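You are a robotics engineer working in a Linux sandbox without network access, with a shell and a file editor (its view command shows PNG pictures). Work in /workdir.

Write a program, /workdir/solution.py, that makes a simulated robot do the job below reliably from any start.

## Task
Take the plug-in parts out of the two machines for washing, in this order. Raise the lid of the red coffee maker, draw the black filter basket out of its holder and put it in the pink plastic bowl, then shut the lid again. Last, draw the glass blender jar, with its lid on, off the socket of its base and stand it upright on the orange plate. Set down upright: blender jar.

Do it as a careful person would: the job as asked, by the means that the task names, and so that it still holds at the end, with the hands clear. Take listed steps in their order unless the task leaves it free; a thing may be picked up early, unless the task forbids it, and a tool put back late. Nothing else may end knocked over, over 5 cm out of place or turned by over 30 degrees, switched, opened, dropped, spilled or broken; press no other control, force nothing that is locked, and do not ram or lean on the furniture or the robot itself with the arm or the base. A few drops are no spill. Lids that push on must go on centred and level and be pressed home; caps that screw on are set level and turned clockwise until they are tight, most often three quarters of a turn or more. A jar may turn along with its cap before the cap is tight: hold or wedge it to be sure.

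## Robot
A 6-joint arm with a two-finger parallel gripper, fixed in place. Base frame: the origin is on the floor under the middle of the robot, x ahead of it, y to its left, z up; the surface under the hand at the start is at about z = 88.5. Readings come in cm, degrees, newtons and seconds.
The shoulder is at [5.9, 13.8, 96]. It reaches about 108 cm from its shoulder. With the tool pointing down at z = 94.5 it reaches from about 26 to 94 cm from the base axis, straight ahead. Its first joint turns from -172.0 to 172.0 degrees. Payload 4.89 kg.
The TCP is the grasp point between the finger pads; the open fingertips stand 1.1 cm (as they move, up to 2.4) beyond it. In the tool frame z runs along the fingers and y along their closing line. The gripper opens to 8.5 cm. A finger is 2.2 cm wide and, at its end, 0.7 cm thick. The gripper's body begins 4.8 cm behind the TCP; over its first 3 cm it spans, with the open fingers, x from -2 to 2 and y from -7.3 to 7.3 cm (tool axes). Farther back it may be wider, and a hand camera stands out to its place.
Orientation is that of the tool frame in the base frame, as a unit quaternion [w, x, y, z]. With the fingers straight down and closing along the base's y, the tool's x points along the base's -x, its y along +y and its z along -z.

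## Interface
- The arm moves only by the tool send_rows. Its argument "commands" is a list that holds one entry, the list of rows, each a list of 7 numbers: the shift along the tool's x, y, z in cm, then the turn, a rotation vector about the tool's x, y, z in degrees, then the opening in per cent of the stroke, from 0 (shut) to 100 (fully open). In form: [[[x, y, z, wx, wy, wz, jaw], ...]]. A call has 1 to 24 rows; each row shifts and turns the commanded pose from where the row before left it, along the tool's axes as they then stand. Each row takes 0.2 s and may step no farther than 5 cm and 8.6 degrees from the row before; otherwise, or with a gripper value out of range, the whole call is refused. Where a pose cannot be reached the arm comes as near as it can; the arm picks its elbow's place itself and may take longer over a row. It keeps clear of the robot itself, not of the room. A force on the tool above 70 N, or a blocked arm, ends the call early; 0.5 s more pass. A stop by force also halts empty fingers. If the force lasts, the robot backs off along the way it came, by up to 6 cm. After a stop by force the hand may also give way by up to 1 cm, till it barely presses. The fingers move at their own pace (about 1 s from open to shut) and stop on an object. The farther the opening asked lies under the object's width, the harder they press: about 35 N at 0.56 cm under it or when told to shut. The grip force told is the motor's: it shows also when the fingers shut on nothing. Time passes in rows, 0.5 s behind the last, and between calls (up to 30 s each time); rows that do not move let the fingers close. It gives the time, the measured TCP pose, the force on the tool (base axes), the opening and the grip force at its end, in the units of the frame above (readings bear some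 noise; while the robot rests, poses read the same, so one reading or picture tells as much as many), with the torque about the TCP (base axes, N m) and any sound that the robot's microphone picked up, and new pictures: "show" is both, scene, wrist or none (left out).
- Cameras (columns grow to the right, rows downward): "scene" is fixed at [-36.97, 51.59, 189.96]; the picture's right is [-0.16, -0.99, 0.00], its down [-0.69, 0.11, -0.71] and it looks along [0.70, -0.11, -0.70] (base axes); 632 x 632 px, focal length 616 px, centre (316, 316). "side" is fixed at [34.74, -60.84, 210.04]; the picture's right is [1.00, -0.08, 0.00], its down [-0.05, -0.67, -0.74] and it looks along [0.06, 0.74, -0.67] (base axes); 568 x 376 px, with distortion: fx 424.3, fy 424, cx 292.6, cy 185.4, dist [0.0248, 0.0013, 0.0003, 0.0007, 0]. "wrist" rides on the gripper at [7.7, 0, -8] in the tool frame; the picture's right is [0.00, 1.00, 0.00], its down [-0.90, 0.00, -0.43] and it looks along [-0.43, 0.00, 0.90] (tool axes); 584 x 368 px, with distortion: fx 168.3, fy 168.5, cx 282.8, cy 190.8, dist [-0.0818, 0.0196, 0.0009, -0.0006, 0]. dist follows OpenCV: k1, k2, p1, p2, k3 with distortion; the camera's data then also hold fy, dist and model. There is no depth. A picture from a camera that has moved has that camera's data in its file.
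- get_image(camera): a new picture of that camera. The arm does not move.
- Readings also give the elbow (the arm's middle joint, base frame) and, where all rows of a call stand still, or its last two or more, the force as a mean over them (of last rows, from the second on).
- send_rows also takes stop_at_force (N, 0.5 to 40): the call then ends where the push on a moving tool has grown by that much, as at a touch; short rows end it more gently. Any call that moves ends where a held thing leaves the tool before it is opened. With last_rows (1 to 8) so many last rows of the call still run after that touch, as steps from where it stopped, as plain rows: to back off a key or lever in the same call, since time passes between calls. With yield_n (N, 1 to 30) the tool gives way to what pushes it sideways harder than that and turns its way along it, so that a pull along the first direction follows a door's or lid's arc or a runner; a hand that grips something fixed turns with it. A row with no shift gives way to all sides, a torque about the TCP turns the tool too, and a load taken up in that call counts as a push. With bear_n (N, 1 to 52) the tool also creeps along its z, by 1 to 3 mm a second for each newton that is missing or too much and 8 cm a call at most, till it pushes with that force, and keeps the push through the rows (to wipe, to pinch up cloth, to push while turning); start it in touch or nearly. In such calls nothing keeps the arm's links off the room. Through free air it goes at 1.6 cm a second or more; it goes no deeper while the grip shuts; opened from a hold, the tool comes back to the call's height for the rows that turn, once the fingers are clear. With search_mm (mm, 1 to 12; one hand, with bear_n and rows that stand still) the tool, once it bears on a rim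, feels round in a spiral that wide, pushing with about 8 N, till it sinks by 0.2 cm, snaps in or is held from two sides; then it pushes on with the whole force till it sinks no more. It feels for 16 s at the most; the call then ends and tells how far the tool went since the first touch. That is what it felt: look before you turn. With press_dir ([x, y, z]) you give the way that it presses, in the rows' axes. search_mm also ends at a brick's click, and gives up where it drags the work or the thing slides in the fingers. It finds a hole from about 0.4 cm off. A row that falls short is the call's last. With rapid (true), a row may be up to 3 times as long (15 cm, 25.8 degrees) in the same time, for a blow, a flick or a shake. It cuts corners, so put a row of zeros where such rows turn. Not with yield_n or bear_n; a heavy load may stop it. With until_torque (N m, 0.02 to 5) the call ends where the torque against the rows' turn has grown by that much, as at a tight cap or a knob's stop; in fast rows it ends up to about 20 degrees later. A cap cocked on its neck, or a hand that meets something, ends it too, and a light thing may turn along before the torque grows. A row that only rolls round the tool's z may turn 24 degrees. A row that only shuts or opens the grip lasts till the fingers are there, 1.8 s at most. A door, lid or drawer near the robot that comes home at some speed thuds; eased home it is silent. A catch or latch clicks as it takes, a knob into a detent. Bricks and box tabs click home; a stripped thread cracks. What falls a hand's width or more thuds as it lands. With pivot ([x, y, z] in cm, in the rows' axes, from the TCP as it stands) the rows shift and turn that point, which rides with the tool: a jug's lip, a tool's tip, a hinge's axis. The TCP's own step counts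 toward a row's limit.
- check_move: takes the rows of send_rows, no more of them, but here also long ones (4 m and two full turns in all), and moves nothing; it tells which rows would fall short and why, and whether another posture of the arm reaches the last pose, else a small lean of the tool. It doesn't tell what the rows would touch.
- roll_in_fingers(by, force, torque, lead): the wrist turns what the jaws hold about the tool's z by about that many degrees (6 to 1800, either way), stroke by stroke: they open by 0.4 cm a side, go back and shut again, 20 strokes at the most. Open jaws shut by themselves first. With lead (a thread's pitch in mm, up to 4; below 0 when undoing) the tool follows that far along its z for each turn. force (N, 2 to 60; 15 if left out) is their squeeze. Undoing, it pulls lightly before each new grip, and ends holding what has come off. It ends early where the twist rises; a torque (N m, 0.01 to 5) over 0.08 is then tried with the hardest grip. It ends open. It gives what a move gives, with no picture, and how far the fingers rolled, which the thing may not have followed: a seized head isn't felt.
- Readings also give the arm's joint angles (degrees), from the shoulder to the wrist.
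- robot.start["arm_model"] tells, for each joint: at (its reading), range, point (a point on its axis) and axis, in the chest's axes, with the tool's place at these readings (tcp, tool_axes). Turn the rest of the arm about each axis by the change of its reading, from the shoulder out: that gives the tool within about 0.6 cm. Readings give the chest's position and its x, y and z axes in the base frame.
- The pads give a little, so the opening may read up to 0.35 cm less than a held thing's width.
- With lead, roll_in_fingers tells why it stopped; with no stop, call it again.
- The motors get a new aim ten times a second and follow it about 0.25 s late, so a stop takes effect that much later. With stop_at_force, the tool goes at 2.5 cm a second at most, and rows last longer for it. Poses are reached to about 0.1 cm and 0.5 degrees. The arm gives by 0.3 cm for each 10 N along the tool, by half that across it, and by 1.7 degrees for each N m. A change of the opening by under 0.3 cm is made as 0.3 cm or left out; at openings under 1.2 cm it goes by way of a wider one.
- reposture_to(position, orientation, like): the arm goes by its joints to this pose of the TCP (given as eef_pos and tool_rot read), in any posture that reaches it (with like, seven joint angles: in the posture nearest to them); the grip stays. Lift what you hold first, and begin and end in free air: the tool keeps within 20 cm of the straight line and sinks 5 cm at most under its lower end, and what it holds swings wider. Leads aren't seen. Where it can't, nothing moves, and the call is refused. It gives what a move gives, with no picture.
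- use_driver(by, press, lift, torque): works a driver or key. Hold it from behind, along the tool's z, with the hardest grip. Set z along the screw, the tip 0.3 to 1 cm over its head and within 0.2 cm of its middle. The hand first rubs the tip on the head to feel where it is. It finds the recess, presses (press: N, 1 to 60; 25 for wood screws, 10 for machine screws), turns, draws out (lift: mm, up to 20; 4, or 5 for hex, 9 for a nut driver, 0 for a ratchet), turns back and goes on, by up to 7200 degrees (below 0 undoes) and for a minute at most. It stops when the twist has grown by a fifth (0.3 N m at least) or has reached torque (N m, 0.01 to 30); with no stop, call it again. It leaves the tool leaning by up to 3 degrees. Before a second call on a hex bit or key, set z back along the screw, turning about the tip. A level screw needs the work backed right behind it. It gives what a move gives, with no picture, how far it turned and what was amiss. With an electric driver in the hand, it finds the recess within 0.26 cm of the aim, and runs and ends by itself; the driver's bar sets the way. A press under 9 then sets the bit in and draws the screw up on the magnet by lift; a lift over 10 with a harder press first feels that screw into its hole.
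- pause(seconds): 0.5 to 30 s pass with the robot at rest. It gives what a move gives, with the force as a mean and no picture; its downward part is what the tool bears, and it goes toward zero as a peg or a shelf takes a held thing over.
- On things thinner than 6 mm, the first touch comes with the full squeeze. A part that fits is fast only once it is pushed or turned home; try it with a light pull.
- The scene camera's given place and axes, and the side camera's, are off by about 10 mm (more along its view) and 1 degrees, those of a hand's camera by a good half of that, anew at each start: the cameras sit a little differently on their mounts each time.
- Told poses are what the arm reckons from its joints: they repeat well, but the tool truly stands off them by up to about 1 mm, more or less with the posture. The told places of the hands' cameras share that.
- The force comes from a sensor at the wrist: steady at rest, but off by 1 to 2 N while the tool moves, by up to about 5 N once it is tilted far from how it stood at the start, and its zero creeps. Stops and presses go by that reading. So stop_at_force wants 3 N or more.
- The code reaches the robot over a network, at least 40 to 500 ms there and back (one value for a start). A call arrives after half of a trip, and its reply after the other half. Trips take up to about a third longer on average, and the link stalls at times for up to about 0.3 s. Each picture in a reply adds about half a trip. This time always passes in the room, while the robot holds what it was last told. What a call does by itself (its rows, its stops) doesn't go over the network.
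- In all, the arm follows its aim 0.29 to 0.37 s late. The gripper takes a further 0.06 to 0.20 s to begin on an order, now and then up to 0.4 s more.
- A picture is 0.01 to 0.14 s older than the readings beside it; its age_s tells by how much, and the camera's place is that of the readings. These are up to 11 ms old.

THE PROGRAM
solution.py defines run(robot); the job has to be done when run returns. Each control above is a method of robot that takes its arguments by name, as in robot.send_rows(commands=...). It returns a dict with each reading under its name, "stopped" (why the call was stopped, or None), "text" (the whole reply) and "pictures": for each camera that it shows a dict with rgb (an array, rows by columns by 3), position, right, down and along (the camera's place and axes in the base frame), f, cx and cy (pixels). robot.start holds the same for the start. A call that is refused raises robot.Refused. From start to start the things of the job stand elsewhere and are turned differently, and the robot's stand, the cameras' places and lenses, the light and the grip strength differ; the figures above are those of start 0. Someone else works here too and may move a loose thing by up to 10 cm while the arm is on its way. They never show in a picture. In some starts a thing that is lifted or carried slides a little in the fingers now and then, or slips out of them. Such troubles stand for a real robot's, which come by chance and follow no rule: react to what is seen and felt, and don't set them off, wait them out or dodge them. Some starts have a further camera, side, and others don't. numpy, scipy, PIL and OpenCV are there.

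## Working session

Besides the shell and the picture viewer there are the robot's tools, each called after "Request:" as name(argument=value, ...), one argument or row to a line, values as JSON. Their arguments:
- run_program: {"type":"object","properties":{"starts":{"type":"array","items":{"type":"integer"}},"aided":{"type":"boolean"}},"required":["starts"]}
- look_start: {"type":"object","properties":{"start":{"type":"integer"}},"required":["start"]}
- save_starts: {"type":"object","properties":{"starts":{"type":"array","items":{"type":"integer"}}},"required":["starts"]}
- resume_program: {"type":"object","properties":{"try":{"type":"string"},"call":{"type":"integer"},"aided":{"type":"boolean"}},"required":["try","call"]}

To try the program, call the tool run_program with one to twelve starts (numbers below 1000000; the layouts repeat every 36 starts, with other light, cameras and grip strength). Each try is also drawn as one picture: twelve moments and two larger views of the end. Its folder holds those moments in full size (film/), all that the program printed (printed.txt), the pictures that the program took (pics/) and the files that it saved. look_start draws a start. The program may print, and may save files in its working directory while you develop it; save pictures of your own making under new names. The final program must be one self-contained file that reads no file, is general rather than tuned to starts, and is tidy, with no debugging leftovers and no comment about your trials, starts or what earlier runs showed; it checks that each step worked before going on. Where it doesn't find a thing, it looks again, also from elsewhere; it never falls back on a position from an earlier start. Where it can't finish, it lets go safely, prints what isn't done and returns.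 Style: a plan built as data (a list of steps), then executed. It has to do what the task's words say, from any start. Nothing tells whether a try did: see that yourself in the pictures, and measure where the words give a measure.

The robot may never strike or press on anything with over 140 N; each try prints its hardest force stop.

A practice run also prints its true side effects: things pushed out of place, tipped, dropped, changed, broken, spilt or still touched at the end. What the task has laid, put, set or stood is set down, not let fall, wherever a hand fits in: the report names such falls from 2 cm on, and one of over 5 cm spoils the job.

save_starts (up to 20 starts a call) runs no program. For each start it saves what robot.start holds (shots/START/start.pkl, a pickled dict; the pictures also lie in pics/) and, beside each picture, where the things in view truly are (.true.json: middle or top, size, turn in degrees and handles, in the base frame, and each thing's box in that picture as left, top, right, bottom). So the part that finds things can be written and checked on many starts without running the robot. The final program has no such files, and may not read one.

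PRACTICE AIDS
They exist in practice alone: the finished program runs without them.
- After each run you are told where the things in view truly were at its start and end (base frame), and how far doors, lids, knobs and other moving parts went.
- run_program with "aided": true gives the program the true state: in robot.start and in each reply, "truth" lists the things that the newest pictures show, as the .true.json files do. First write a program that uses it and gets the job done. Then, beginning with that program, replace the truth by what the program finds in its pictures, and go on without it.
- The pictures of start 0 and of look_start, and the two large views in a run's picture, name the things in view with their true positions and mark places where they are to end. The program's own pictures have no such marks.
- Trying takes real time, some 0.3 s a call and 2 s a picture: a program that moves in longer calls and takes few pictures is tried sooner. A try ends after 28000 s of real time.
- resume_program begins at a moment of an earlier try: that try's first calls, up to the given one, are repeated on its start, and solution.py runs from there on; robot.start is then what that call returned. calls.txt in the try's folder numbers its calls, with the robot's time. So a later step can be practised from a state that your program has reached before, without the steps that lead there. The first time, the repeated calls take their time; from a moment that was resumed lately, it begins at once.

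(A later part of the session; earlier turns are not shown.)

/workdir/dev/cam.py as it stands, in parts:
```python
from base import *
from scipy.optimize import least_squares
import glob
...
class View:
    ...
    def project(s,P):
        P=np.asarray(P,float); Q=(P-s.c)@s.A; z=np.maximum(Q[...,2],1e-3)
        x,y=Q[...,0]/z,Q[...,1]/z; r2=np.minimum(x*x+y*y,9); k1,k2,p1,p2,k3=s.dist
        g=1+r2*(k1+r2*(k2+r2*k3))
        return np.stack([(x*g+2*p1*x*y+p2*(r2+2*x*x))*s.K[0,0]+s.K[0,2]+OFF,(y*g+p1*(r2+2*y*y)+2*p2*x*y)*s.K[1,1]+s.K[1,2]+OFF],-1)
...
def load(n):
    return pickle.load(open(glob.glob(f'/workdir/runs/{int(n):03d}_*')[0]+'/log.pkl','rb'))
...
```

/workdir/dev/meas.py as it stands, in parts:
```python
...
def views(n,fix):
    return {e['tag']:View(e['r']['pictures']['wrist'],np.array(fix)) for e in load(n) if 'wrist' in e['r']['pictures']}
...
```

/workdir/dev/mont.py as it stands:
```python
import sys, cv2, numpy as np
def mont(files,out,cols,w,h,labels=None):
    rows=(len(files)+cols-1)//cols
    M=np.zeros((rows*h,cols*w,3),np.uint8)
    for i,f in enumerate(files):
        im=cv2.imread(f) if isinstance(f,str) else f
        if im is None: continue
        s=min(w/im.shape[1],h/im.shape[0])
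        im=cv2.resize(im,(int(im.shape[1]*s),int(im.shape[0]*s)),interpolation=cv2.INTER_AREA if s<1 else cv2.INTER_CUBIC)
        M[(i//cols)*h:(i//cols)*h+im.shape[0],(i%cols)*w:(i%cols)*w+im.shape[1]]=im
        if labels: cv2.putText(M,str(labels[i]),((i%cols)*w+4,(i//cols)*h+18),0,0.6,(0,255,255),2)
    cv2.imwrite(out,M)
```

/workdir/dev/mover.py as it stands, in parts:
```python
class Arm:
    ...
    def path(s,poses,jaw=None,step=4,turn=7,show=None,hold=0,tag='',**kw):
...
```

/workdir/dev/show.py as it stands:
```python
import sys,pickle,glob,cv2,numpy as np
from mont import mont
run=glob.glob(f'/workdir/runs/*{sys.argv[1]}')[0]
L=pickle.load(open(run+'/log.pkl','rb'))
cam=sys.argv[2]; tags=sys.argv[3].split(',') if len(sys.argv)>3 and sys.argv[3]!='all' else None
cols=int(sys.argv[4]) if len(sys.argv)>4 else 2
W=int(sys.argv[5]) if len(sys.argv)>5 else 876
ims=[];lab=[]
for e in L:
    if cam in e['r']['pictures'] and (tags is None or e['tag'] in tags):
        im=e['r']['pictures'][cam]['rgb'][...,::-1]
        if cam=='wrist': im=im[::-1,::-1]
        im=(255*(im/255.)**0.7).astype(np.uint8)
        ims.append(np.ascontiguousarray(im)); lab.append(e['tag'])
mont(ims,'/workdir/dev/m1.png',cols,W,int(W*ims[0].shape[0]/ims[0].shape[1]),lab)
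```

View /workdir/dev/m1.png

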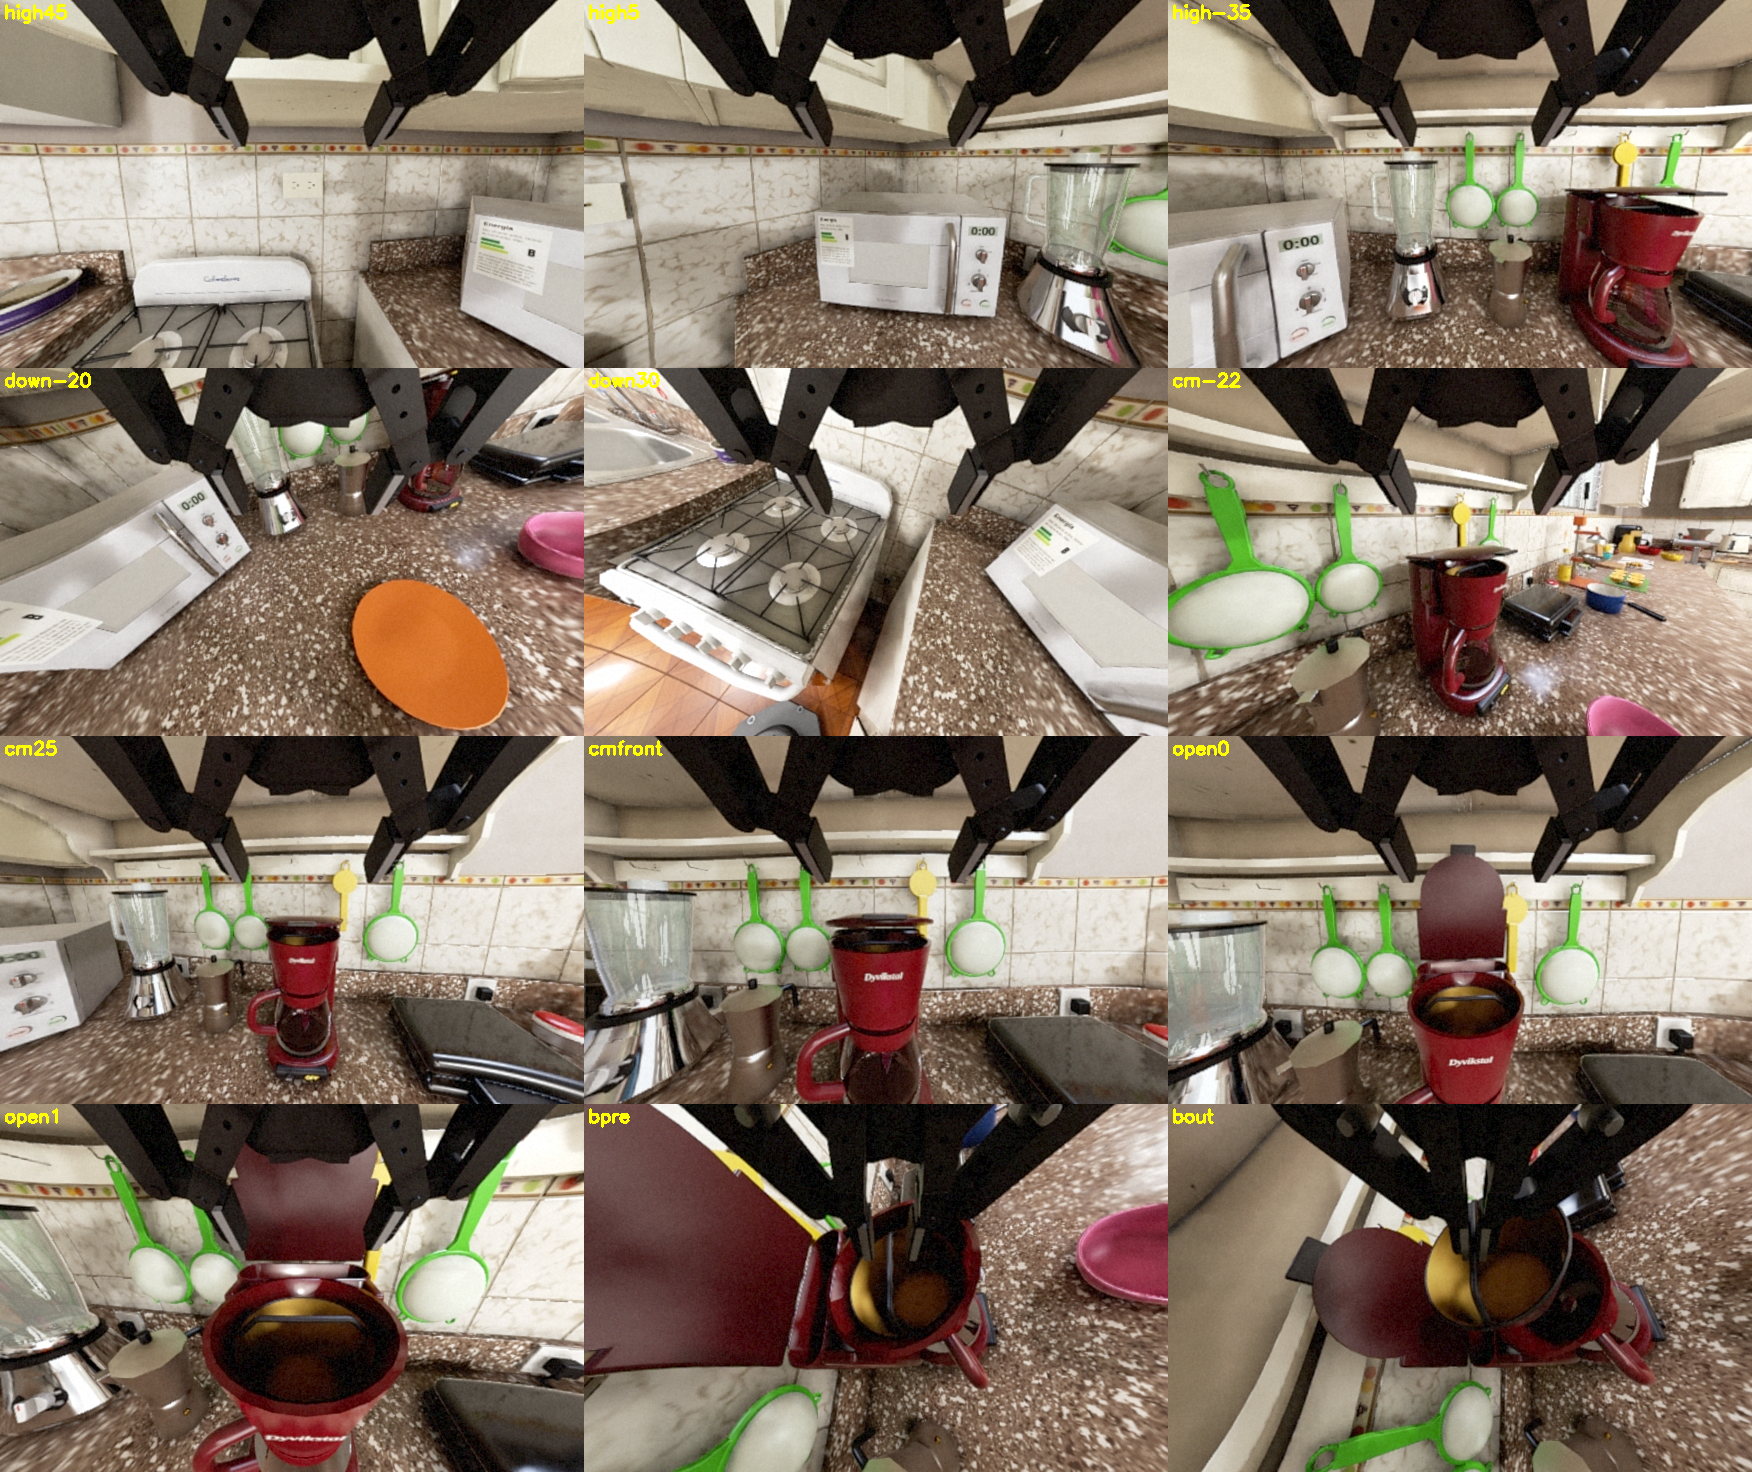

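```bash
cd /workdir/dev; python show.py 007_start9 wrist bhigh,bover,bset,boff,ppre,poff,shut,jar18,jar-18,jhigh,jover,jend 3 584
```

```text
(no output)
```

View /workdir/dev/m1.png

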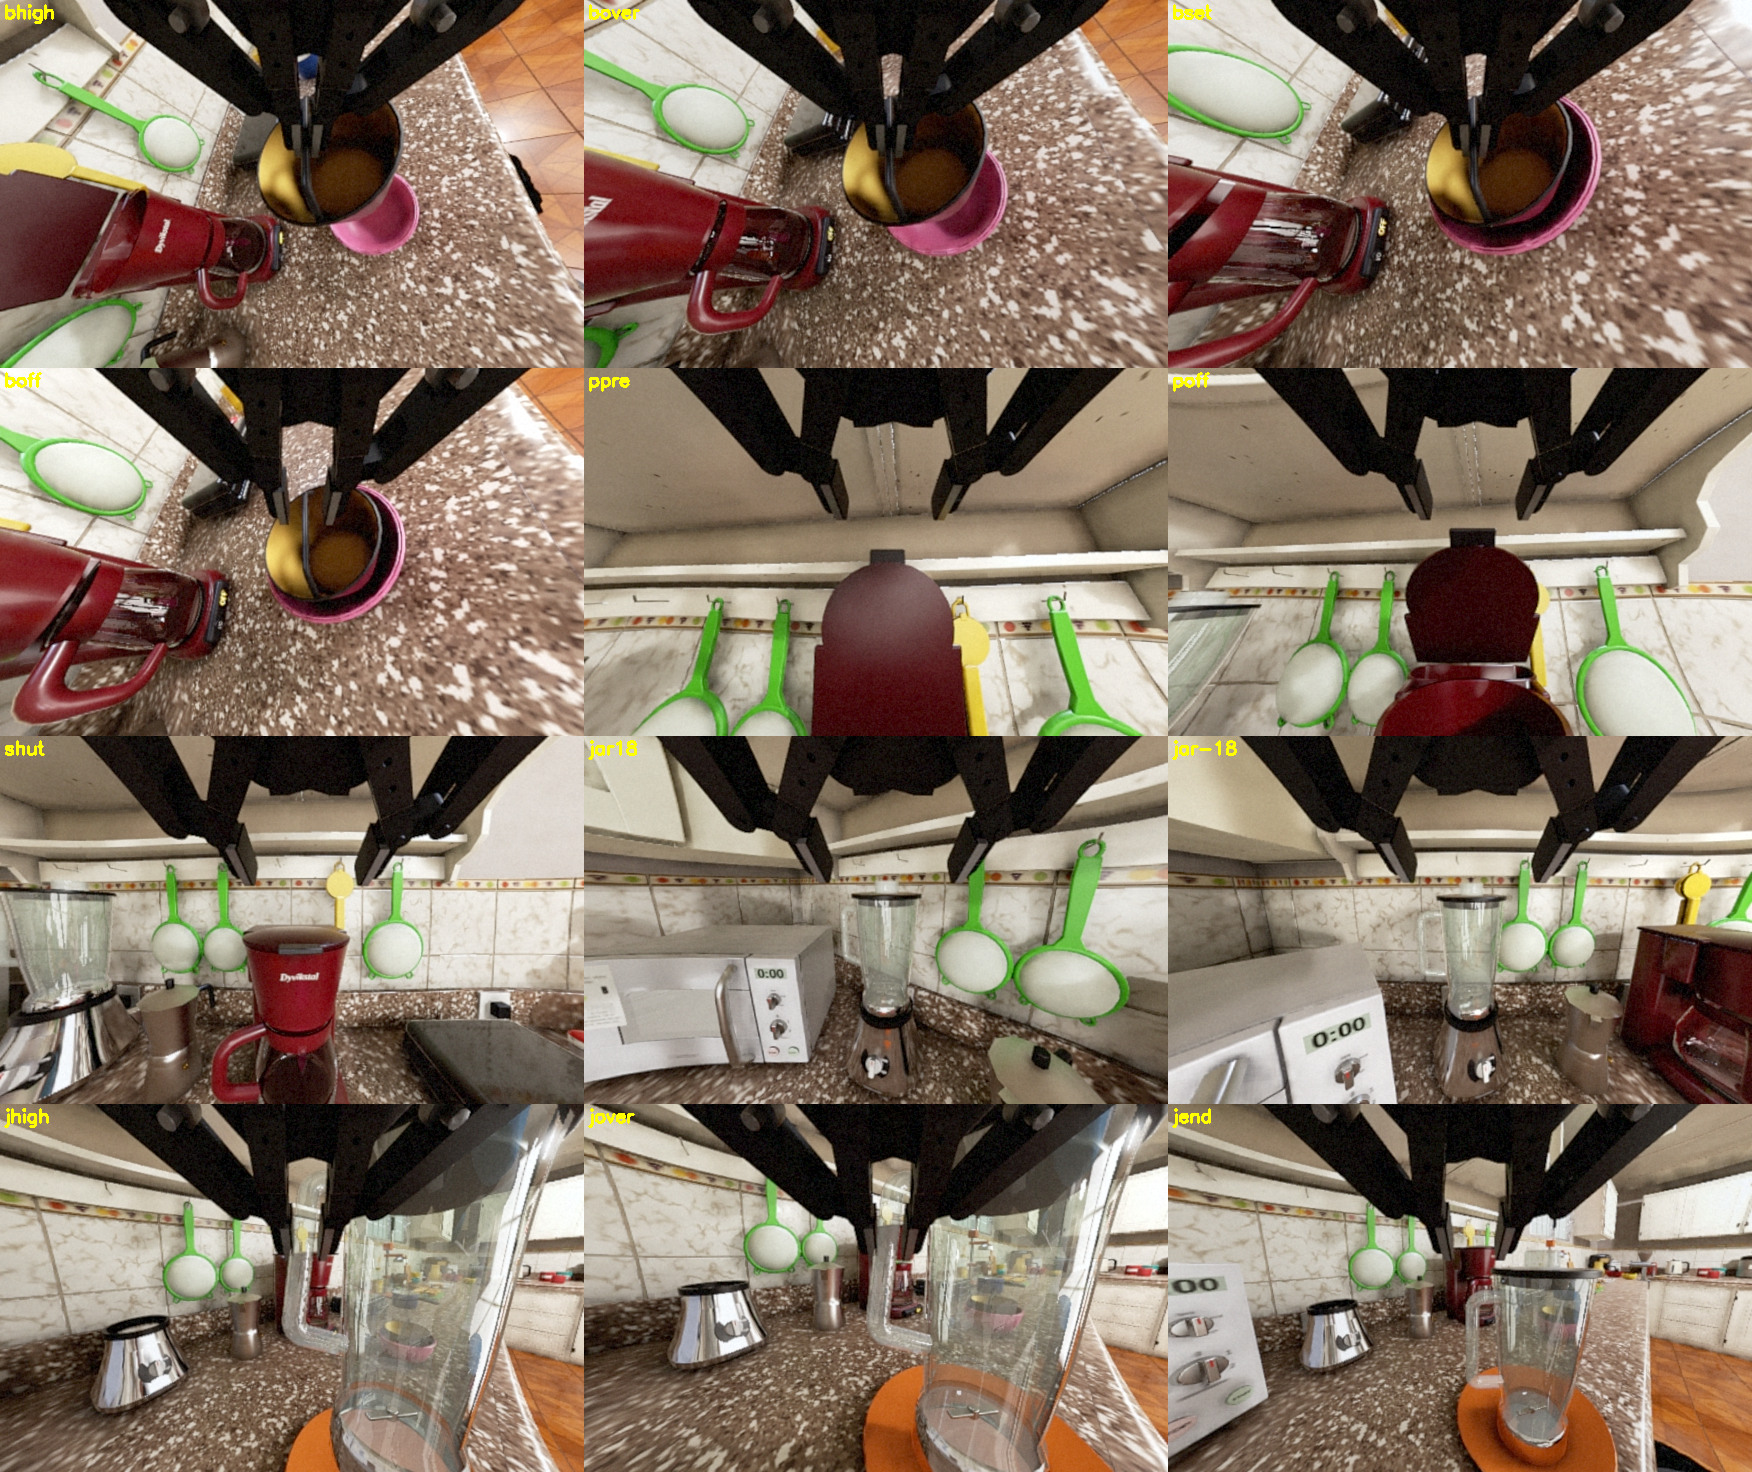

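```bash
cd /workdir/dev; ls ../shots/3 ../shots/3/pics; cat > col.py <<'EOF'
import pickle,json,glob,numpy as np,cv2
from cam import View
rows={k:[] for k in('plate','bowl','cone')}
for n in range(40):
    d=pickle.load(open(f'../shots/{n}/start.pkl','rb'))
    for cam,pic in d['pictures'].items():
        f=glob.glob(f'../shots/{n}/pics/*{cam}.true.json')
        if not f: continue
        T=json.load(open(f[0])); T=T if isinstance(T,list) else T.get('things',T)
        T={t['name']:t for t in T}
        v=View(pic); rgb=cv2.GaussianBlur(pic['rgb'],(0,0),1).astype(float)
        for k,name,z,r in(('plate','plastic plate',89.5,7),('bowl','plastic bowl',93,4.5),('cone','filter basket',113,4)):
            if name not in T: continue
            c=np.array(T[name]['centre']); g=np.random.default_rng(0).uniform(-1,1,(300,2))*r*.7
            P=np.c_[c[:2]+g,np.full(300,z)]; uv=v.project(P).round().astype(int)
            ok=(uv[:,0]>=0)&(uv[:,1]>=0)&(uv[:,0]<rgb.shape[1])&(uv[:,1]<rgb.shape[0])
            px=rgb[uv[ok,1],uv[ok,0]]
            px=px[(px[:,0]>1.5*px[:,1])&(px[:,0]>25)]
            if len(px)<100: continue
            m=np.median(px,0); rows[k].append((n,cam,*m,m[1]/m[0],m[2]/m[0],(m[2]-m[1])/(m[0]-min(m[1],m[2]))))
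for k,R in rows.items():
    for cam in('wrist','scene','side'):
        A=np.array([r[2:] for r in R if r[1]==cam])
        if len(A): print(k,cam,len(A),'\n  min',A.min(0).round(2),'\n  med',np.median(A,0).round(2),'\n  max',A.max(0).round(2))
EOF
python col.py
```

```text
../shots/3:
pics
start.pkl

../shots/3/pics:
000_scene.json
000_scene.png
000_scene.true.json
000_side.json
000_side.png
000_side.true.json
000_wrist.json
000_wrist.png
000_wrist.true.json
plate wrist 37 
  min [129.5   54.     7.     0.33   0.04  -0.47] 
  med [178.    71.    15.     0.4    0.08  -0.35] 
  max [225.   111.    36.     0.58   0.2   -0.3 ]
plate scene 38 
  min [149.    57.     8.     0.35   0.05  -0.39] 
  med [181.    73.    16.5    0.4    0.09  -0.34] 
  max [218.    94.    32.     0.48   0.17  -0.3 ]
plate side 39 
  min [135.    51.     8.     0.35   0.05  -0.37] 
  med [178.    71.    17.     0.4    0.09  -0.34] 
  max [201.    93.    33.     0.48   0.17  -0.31]
bowl wrist 34 
  min [78.   17.   30.    0.19  0.32  0.14] 
  med [122.5   31.    53.25   0.26   0.44   0.24] 
  max [164.    52.    77.     0.4    0.79   0.64]
bowl scene 40 
  min [85.5  14.   28.    0.13  0.3   0.15] 
  med [163.75  48.    82.     0.31   0.51   0.29] 
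  max [233.   118.   176.     0.53   0.79   0.56]
bowl side 39 
  min [85.   13.   30.    0.15  0.3   0.16] 
  med [156.    50.    85.     0.32   0.52   0.29] 
  max [237.   126.   178.     0.56   0.79   0.53]
cone wrist 15 
  min [37.    4.    4.    0.06  0.09  0.  ] 
  med [74.    8.   13.    0.11  0.16  0.05] 
  max [102.    15.    19.     0.16   0.2    0.09]
cone scene 34 
  min [32.    2.    4.    0.03  0.06 -0.25] 
  med [88.    8.75 11.5   0.1   0.14  0.04] 
  max [123.    20.    21.     0.33   0.34   0.12]
cone side 34 
  min [27.    3.    3.    0.04  0.06 -0.11] 
  med [73.    6.    7.    0.1   0.12  0.02] 
  max [102.    15.    21.     0.26   0.21   0.08]
```

```bash
mkdir -p /workdir/src; cd /workdir/src; cat > a_geometry.py <<'EOF'
"""Take the filter basket and the blender jar out of their machines for washing.

Lengths are in cm, angles in degrees and forces in N, all in the robot's base frame.
The things are found with the wrist camera, by fitting their shapes to the pictures.
"""
from collections import namedtuple

import cv2
import numpy as np
from scipy.optimize import least_squares
from scipy.spatial.transform import Rotation

UP = np.array([0.0, 0.0, 1.0])


class Trouble(Exception):
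    """A step did not work."""


# ---------------------------------------------------------------- geometry

def unit(v):
    return v / np.linalg.norm(v, axis=-1, keepdims=True)


def heading(angle):
    """Level unit vectors at these angles from the base's x."""
    a = np.radians(angle)
    return np.stack([np.cos(a), np.sin(a), np.zeros_like(a)], axis=-1)


def bearing(v):
    return np.degrees(np.arctan2(v[..., 1], v[..., 0]))


def level(v):
    return v * [1.0, 1.0, 0.0]


def wrap(angle):
    return (angle + 180) % 360 - 180


def turn(axis, angle):
    return Rotation.from_rotvec(np.radians(angle) * np.asarray(axis, float)).as_matrix()


def tool_axes(yaw, pitch, roll=0.0):
    """Tool frame with the fingers down (pitch 0) or raised towards yaw (level at 90)."""
    return turn(UP, yaw) @ turn([0, 1, 0], -pitch) @ np.diag([-1.0, 1.0, -1.0]) @ turn(UP, roll)


def steps(reach, step):
    return np.arange(-reach, reach + step / 2, step)


def grid(middle, reach, step):
    """Level square grid of points round a middle."""
    x, y = np.meshgrid(steps(reach, step), steps(reach, step))
    return middle + np.stack([x.ravel(), y.ravel(), np.zeros(x.size)], axis=-1)


def ramp(x, zero, one):
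    return np.clip((x - zero) / (one - zero), 0, 1)


EOF
cat > b_camera.py <<'EOF'
# ---------------------------------------------------------------- pictures

class View:
    """One picture with its camera, split into the colour layers that tell the things apart."""

    def __init__(self, picture, on_wrist=True):
        self.told_place = np.array(picture["position"], float)
        told = np.column_stack([picture["right"], picture["down"], picture["along"]])
        self.told_axes = Rotation.from_matrix(told).as_matrix()
        self.focal = np.array([picture["f"], picture.get("fy", picture["f"])], float)
        self.centre = np.array([picture["cx"], picture["cy"]], float) - 0.5
        self.dist = np.array(picture.get("dist", np.zeros(5)), float)
        self.shift(np.zeros(6))
        self.rgb = np.asarray(picture["rgb"], np.uint8)
        self.clear = self.beside_gripper() if on_wrist else np.ones(self.rgb.shape[:2], bool)
        self.layers = self.split()
        self.marks = None

    def shift(self, offset):
        """Put the camera off its told place by [x, y, z, turns about x, y, z] in its own axes."""
        self.place = self.told_place + self.told_axes @ offset[:3]
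        self.axes = self.told_axes @ Rotation.from_rotvec(np.radians(offset[3:])).as_matrix()

    def beside_gripper(self):
        rows, columns = np.indices(self.rgb.shape[:2])
        x = (columns - self.centre[0]) / self.focal[0]
        y = (rows - self.centre[1]) / self.focal[1]
        return (y < 0.11) | (np.abs(x) > 0.5 + 1.15 * y)

    def split(self):
        r, g, b = cv2.split(cv2.GaussianBlur(self.rgb.astype(np.float32), (0, 0), 0.7))
        excess = np.maximum(r - np.minimum(g, b), 0)
        purity, hue = excess / (r + 6), (b - g) / (excess + 3)
        layers = {
            "red": ramp(purity, 0.42, 0.62) * ramp(hue, -0.22, -0.12) * ramp(hue, 0.24, 0.14),
            "pink": ramp(purity, 0.25, 0.42) * ramp(hue, 0.07, 0.15) * ramp(hue, 1.1, 0.9),
            "orange": ramp(purity, 0.55, 0.72) * ramp(hue, -0.72, -0.6) * ramp(hue, -0.14, -0.24),
            "dark": -np.log((r + g + b) / 3 + 10),
        }
        return {name: np.where(self.clear, layer, np.nan).astype(np.float32)
                for name, layer in layers.items()}

    def project(self, points):
        local = (points - self.place) @ self.axes
        depth = np.maximum(local[..., 2], 1e-3)
        x, y = local[..., 0] / depth, local[..., 1] / depth
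        r2 = np.minimum(x * x + y * y, 9)
        k1, k2, p1, p2, k3 = self.dist
        gain = 1 + r2 * (k1 + r2 * (k2 + r2 * k3))
        bent = np.stack([x * gain + 2 * p1 * x * y + p2 * (r2 + 2 * x * x),
                         y * gain + 2 * p2 * x * y + p1 * (r2 + 2 * y * y)], axis=-1)
        return bent * self.focal + self.centre

    def rays(self, pixels):
        """Directions of these pixels in the camera's own axes."""
        matrix = np.diag([*self.focal, 1.0])
        matrix[:2, 2] = self.centre
        flat = cv2.undistortPointsIter(np.reshape(pixels, (-1, 1, 2)), matrix, self.dist, None, None,
                                       (cv2.TERM_CRITERIA_COUNT, 30, 0)).reshape(-1, 2)
        return unit(np.column_stack([flat, np.ones(len(flat))]))

    def sample(self, layer, points):
        """The layer's values at points in the room; NaN where the picture doesn't show them."""
        pixels = np.clip(self.project(points), -9, 9999)
        return map_coordinates(self.layers[layer], [pixels[..., 1], pixels[..., 0]],
                               order=1, cval=np.nan, prefilter=False)

    def landmarks(self):
        """Pixel directions and descriptors of the picture's distinct spots."""
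        if self.marks is None:
            grey = cv2.cvtColor(self.rgb, cv2.COLOR_RGB2GRAY)
            finder = cv2.SIFT_create(contrastThreshold=0.02, enable_precise_upscale=True)
            spots, descriptors = finder.detectAndCompute(grey, self.clear.astype(np.uint8))
            enough = len(spots) > 1
            self.marks = (self.rays([s.pt for s in spots]), descriptors) if enough else ()
        return self.marks


def ray_miss(first, second, rays_first, rays_second):
    """By how many pixels matched rays of two views miss each other."""
    a, b = rays_first @ first.axes.T, rays_second @ second.axes.T
    base = unit(second.place - first.place)
    across_a, across_b = np.cross(base, a), np.cross(base, b)
    spread = np.sqrt(np.sum(across_a ** 2 + across_b ** 2, axis=1))
    return first.focal[0] * np.sum(across_a * b, axis=1) / spread


def mount_offset(views):
    """How the wrist camera sits off its told place: so that the rays of matched spots meet."""
    pairs = []
    for i, first in enumerate(views):
        for second in views[:i]:
            apart = np.linalg.norm(first.place - second.place)
            if not (2 < apart < 45 and first.landmarks() and second.landmarks()):
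                continue
            (rays_a, marks_a), (rays_b, marks_b) = first.landmarks(), second.landmarks()
            found = [best for best, next_best in cv2.BFMatcher().knnMatch(marks_a, marks_b, k=2)
                     if best.distance < 0.75 * next_best.distance]
            a, b = rays_a[[m.queryIdx for m in found]], rays_b[[m.trainIdx for m in found]]
            near = np.abs(ray_miss(first, second, a, b)) < 5
            pairs.append((first, second, a[near], b[near]))

    def misses(offset):
        for view in views:
            view.shift(offset)
        return np.concatenate([ray_miss(*pair) / 0.4 for pair in pairs] + [offset / 0.5])

    offset = least_squares(misses, np.zeros(6), loss="cauchy").x
    misses(offset)
    return offset


EOF
sed -i 's/^from scipy.optimize import least_squares/from scipy.ndimage import map_coordinates\nfrom scipy.optimize import least_squares/' a_geometry.py
cat > /workdir/dev/lib.py <<'EOF'
import glob,pickle,sys,time,os
_src=''.join(open(f).read() for f in sorted(glob.glob('/workdir/src/[a-z]_*.py')))
exec(compile(_src,'src','exec'))
np.set_printoptions(precision=2,suppress=True,linewidth=160)
def load(run):
    L=pickle.load(open(glob.glob(f'/workdir/runs/*{run}')[0]+'/log.pkl','rb'))
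    V={}; T={}
    for e in L:
        if 'wrist' in e['r']['pictures']:
            v=View(e['r']['pictures']['wrist']); v.r=e['r']; v.T={t['name']:t for t in e['r'].get('truth') or []}
            tag=e['tag']
            while tag in V: tag+="'"
            V[tag]=v
            for k,t in v.T.items(): T.setdefault(k,t)
    return V,T
def loadcal(run,n=8):
    V,T=load(run); f=f'/tmp/cal_{run}.npy'
    if os.path.exists(f): off=np.load(f)
    else: off=mount_offset(list(V.values())[:n]); np.save(f,off)
    for v in V.values(): v.shift(off)
    return V,T
RUNS=['007_start0','007_start9','007_start10','007_start15']
def up(im): return np.ascontiguousarray(im[::-1,::-1])
def tile(ims,cols,path='/workdir/dev/m1.png'):
    ims=[im if im.ndim==3 else np.dstack([im]*3) for im in ims]
    h=max(i.shape[0] for i in ims)+2; w=max(i.shape[1] for i in ims)+2
    M=np.zeros((h*((len(ims)+cols-1)//cols),w*cols,3),np.uint8)
    for k,im in enumerate(ims): M[k//cols*h:k//cols*h+im.shape[0],k%cols*w:k%cols*w+im.shape[1]]=im
    cv2.imwrite(path,M[...,::-1])
def rgbat(v,P):
    uv=v.project(P).astype(np.float32); im=cv2.remap(v.rgb,uv[...,0],uv[...,1],cv2.INTER_CUBIC)
    return (255*(im/255.)**.7).astype(np.uint8)
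EOF
cd /workdir/dev; cat > t1.py <<'EOF'
from lib import *
for run in RUNS:
    V,T=load(run); vs=list(V.values())
    for n in (5,8,30):
        t=time.time(); vv=vs[:n] if n<30 else vs[:9]+[V[k] for k in('jar18','jar-18','shut')]
        for v in vv: v.shift(np.zeros(6))
        print(run,n,mount_offset(vv),'%.1fs'%(time.time()-t))
ims=[]
for run,tag in (('007_start0','cm25'),('007_start10','down-20'),('007_start15','bover'),('007_start9','jover'),('007_start15','cm-22'),('007_start0','jhigh')):
    V,T=load(run); v=V[tag]; m=np.dstack([v.layers[k] for k in('red','orange','pink')]); m=np.nan_to_num(m,nan=.2)
    ims.append(up((m*200+v.rgb*.2).astype(np.uint8)))
tile(ims,3)
EOF
python t1.py
```

```text
007_start0 5 [ 0.1   0.27  0.49  0.17 -0.31 -0.01] 0.8s
007_start0 8 [ 0.06  0.57  0.52  0.24 -0.34  0.01] 1.1s
007_start0 30 [ 0.17  0.26  0.7   0.28 -0.33 -0.09] 1.8s
007_start9 5 [ 0.23  0.29 -0.48 -0.06  0.54 -0.14] 0.7s
007_start9 8 [ 0.23  0.5  -0.43 -0.05  0.54 -0.15] 0.9s
007_start9 30 [ 0.3   0.05 -0.6  -0.25  0.45 -0.17] 1.5s
007_start10 5 [ 0.46 -0.23  0.09  0.12  0.12 -0.16] 0.8s
007_start10 8 [ 0.52 -0.2   0.02  0.16 -0.05 -0.17] 1.2s
007_start10 30 [ 0.53 -0.04  0.15  0.35 -0.   -0.15] 2.1s
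007_start15 5 [-0.23 -0.03 -0.15  0.32  0.47 -0.69] 0.5s
007_start15 8 [-0.35  0.07 -0.61  0.04  0.67 -0.73] 0.8s
007_start15 30 [-0.36 -0.02 -0.46  0.3   0.69 -0.72] 1.7s
```

View /workdir/dev/m1.png

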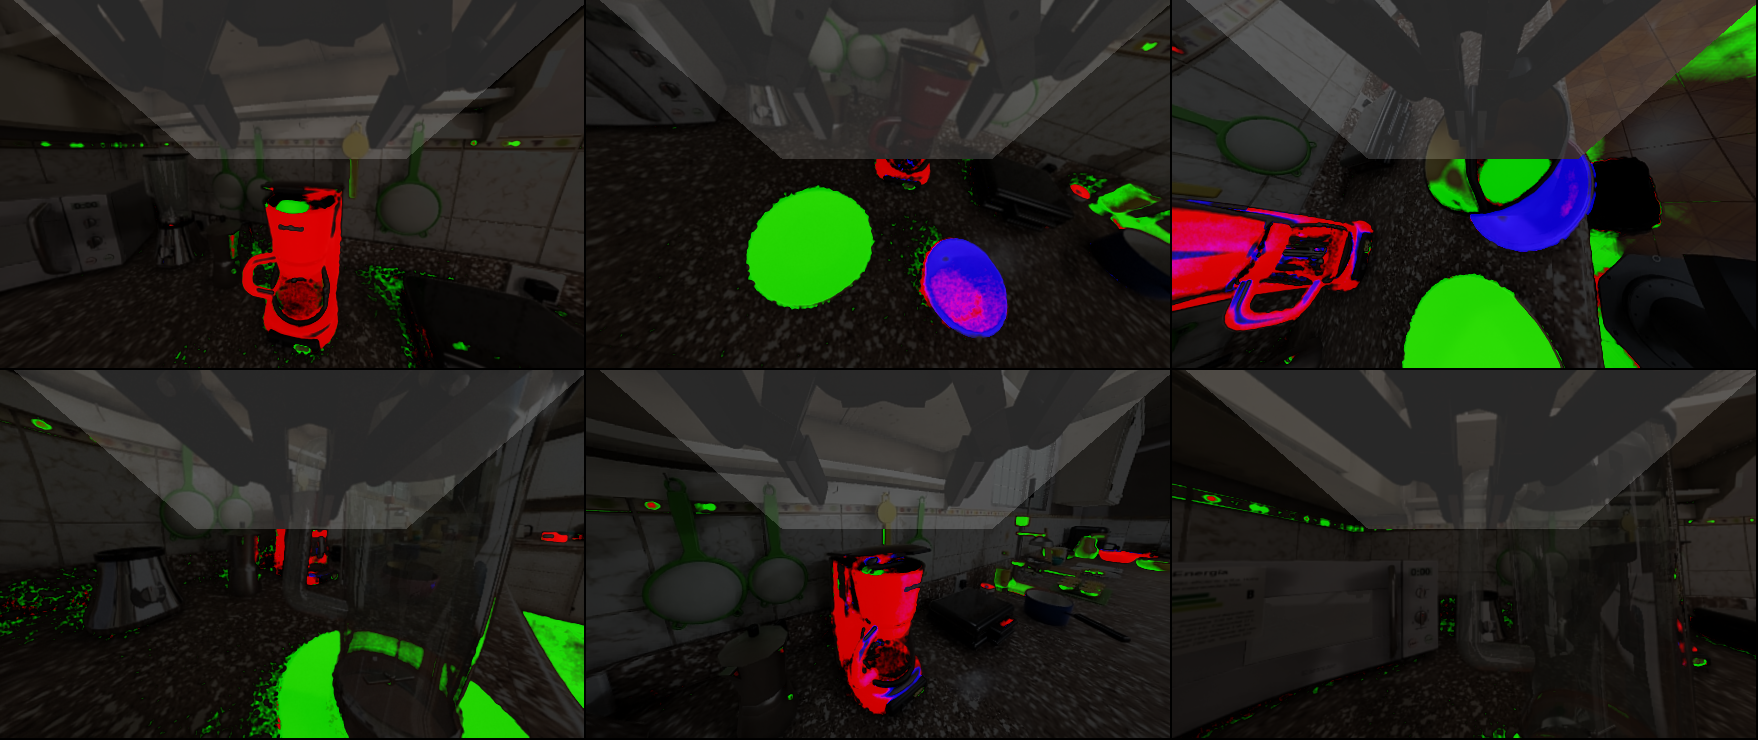

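```bash
cd /workdir/dev; cat > t2.py <<'EOF'
from lib import *
ims=[]
for run in RUNS:
    V,T=loadcal(run,12); O=level(np.array(T['filter basket']['centre'])); yaw=T['filter basket']['yaw']+90
    for tag in('cm-22','cm25','cmfront'):
        v=V[tag]; d=unit(level(O-v.place)); s=np.cross(d,UP)
        x,z=np.meshgrid(np.arange(-14,14,.1),np.arange(125,105,-.1))
        im=rgbat(v,O+x[...,None]*s+z[...,None]*UP)
        im[::50,::4]=(0,255,255); im[::4,40::50]=(0,255,255); ims.append(im)
    for tag in('cm25','cmfront'):
        v=V[tag]
        a,z=np.meshgrid(np.arange(-70,70,.5),np.arange(125,105,-.1)); r=np.interp(z,[109.5,118],[5.7,7.25])
        im=rgbat(v,O+r[...,None]*heading(yaw+180+a)+z[...,None]*UP)
        im[::50,::4]=(0,255,255); im[::4,20::40]=(0,255,255); ims.append(im)
tile(ims,5)
EOF
python t2.py
```

```text
(no output)
```

View /workdir/dev/m1.png

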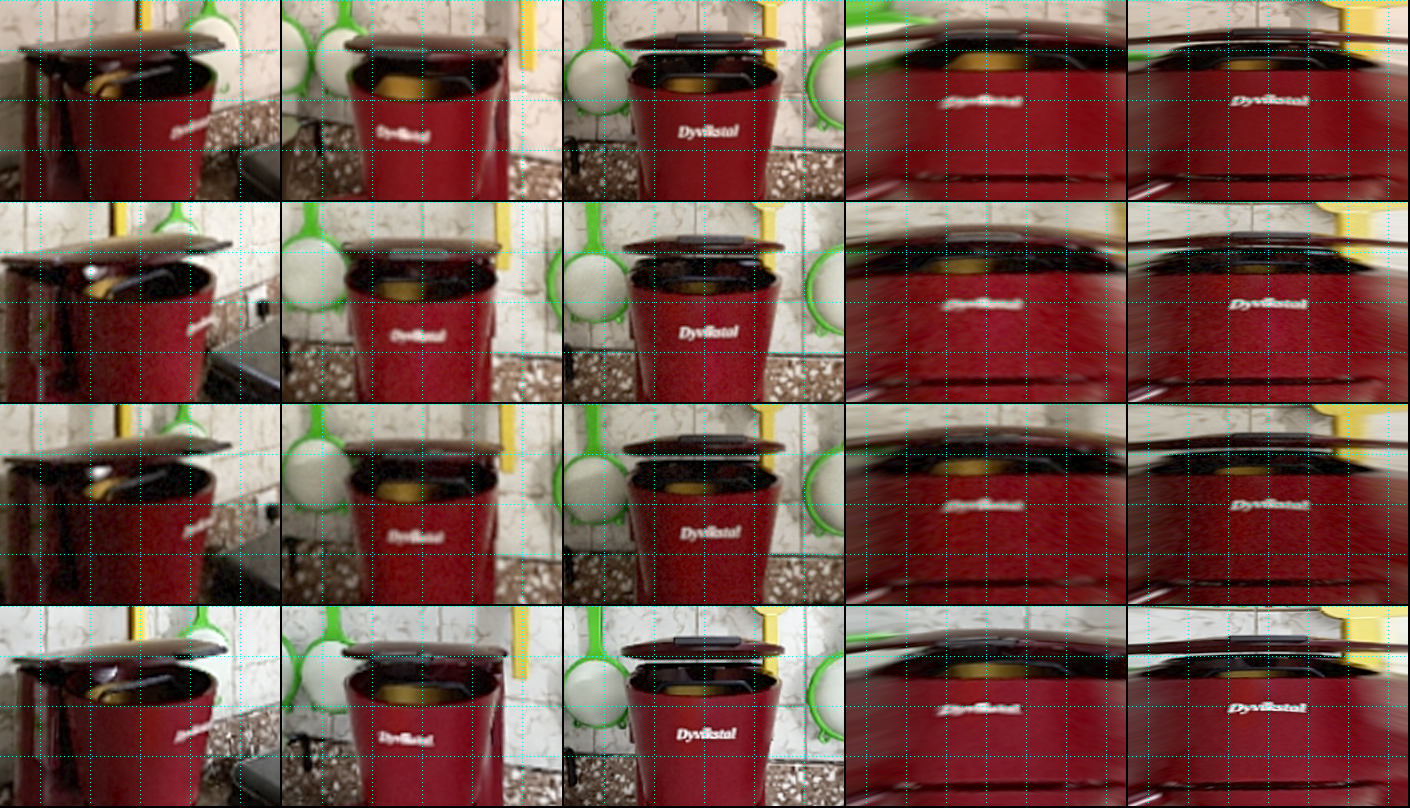

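```bash
cd /workdir/dev; cat > t2.py <<'EOF'
from lib import *
ims=[]
for run in RUNS:
    V,T=loadcal(run,12); jy=T['blender jar']['yaw']; J=level(np.array(T['blender base']['centre']))
    for tag in('high5','jar18','jar-18','jpre','jnear'):
        v=V[tag]; s=-heading(jy)
        if tag=='high5': s=np.cross(unit(level(J-v.place)),UP)
        x,z=np.meshgrid(np.arange(-14,9,.1),np.arange(130,98,-.1))
        im=rgbat(v,J+x[...,None]*s+z[...,None]*UP)
        im[::50,::6]=(0,255,255); im[::6,40::50]=(0,255,255); ims.append(im)
tile(ims[0::5]+ims[1::5]+ims[2::5]+ims[3::5]+ims[4::5],8)
EOF
python t2.py
```

```text
(no output)
```

View /workdir/dev/m1.png

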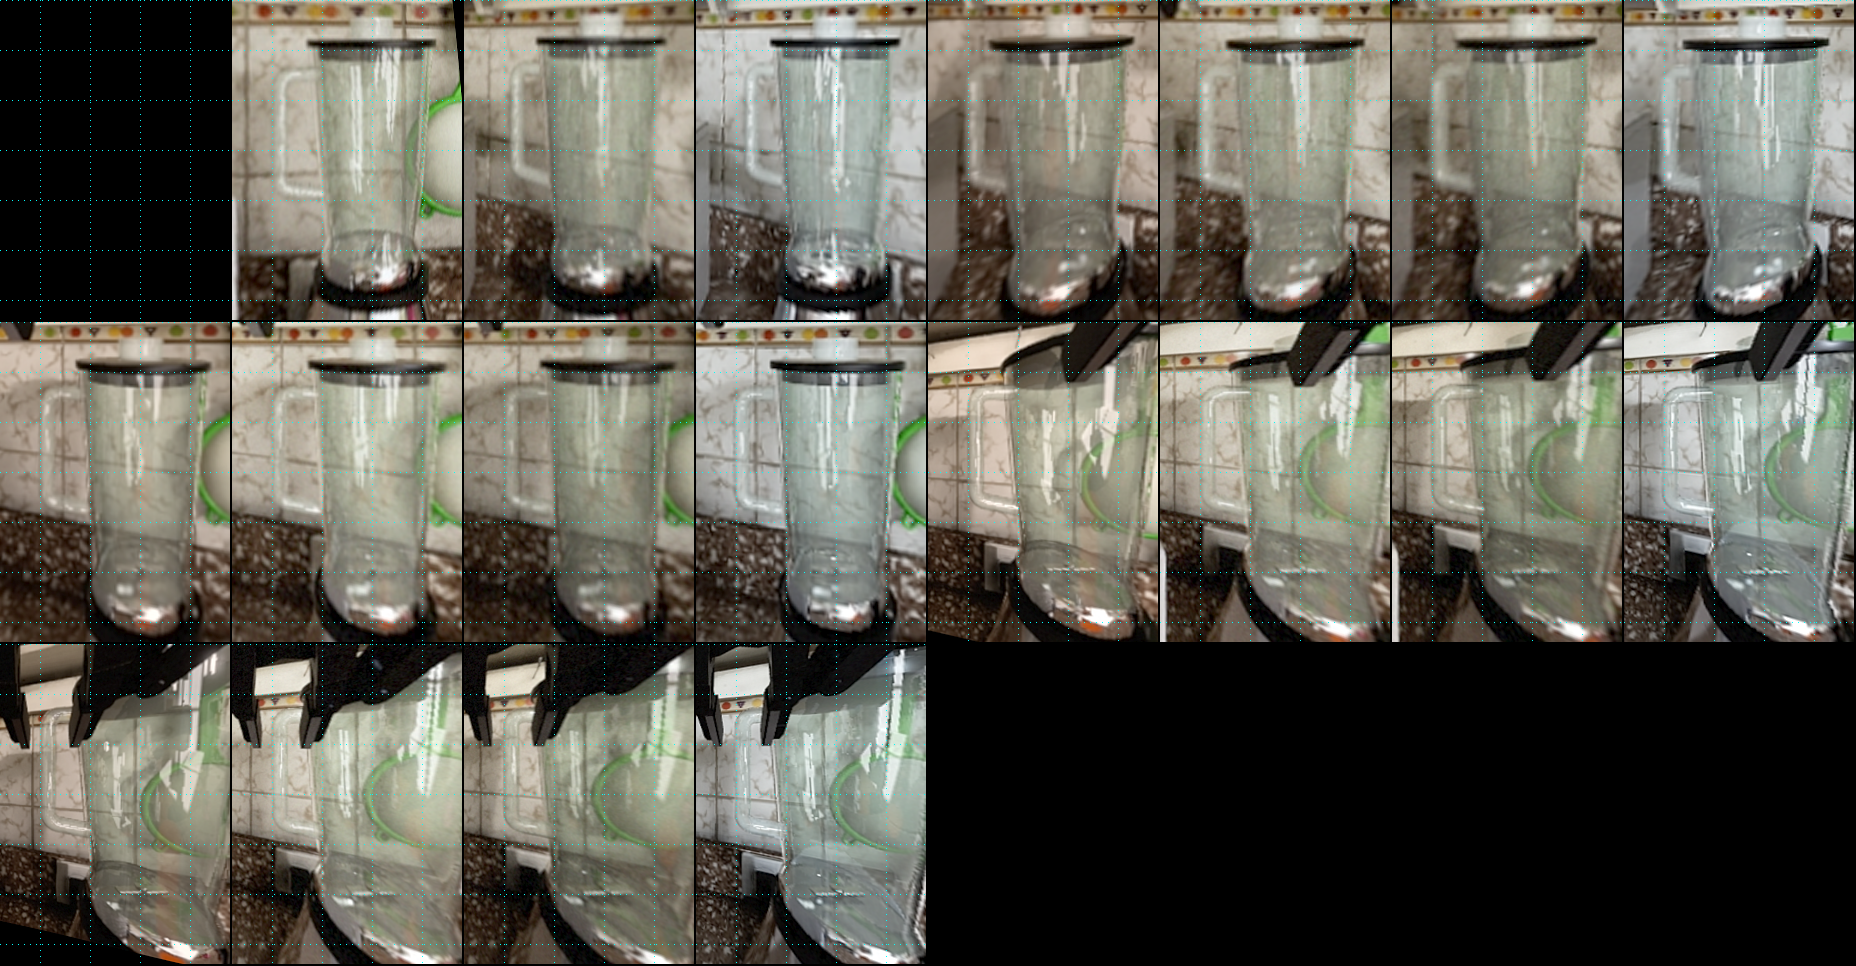

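```bash
cd /workdir/dev; cat > t2.py <<'EOF'
from lib import *
ims=[]
for run in RUNS:
    V,T=loadcal(run,12); jy=T['blender jar']['yaw']; J=level(np.array(T['blender base']['centre']))
    for tag in('jar18','jar-18','jpre','jnear'):
        v=V[tag]; s=-heading(jy)
        x,z=np.meshgrid(np.arange(-14,-2,.1),np.arange(127,107,-.1))
        r,g,b=cv2.split(cv2.GaussianBlur(v.rgb.astype(np.float32),(0,0),1.0))
        v.layers['t']=np.log((g+10)/(r+10)); v.layers['l']=np.log(g+10)
        P=J+x[...,None]*s+z[...,None]*UP
        for k,gain in(('t',1100),('l',300)):
            t=np.nan_to_num(v.sample(k,P)); im=np.clip(128+(t-np.median(t[40:150,:60]))*gain,0,255).astype(np.uint8); im[::10,46]=255; ims.append(im)
tile(ims,16)
EOF
python t2.py
```

```text
(no output)
```

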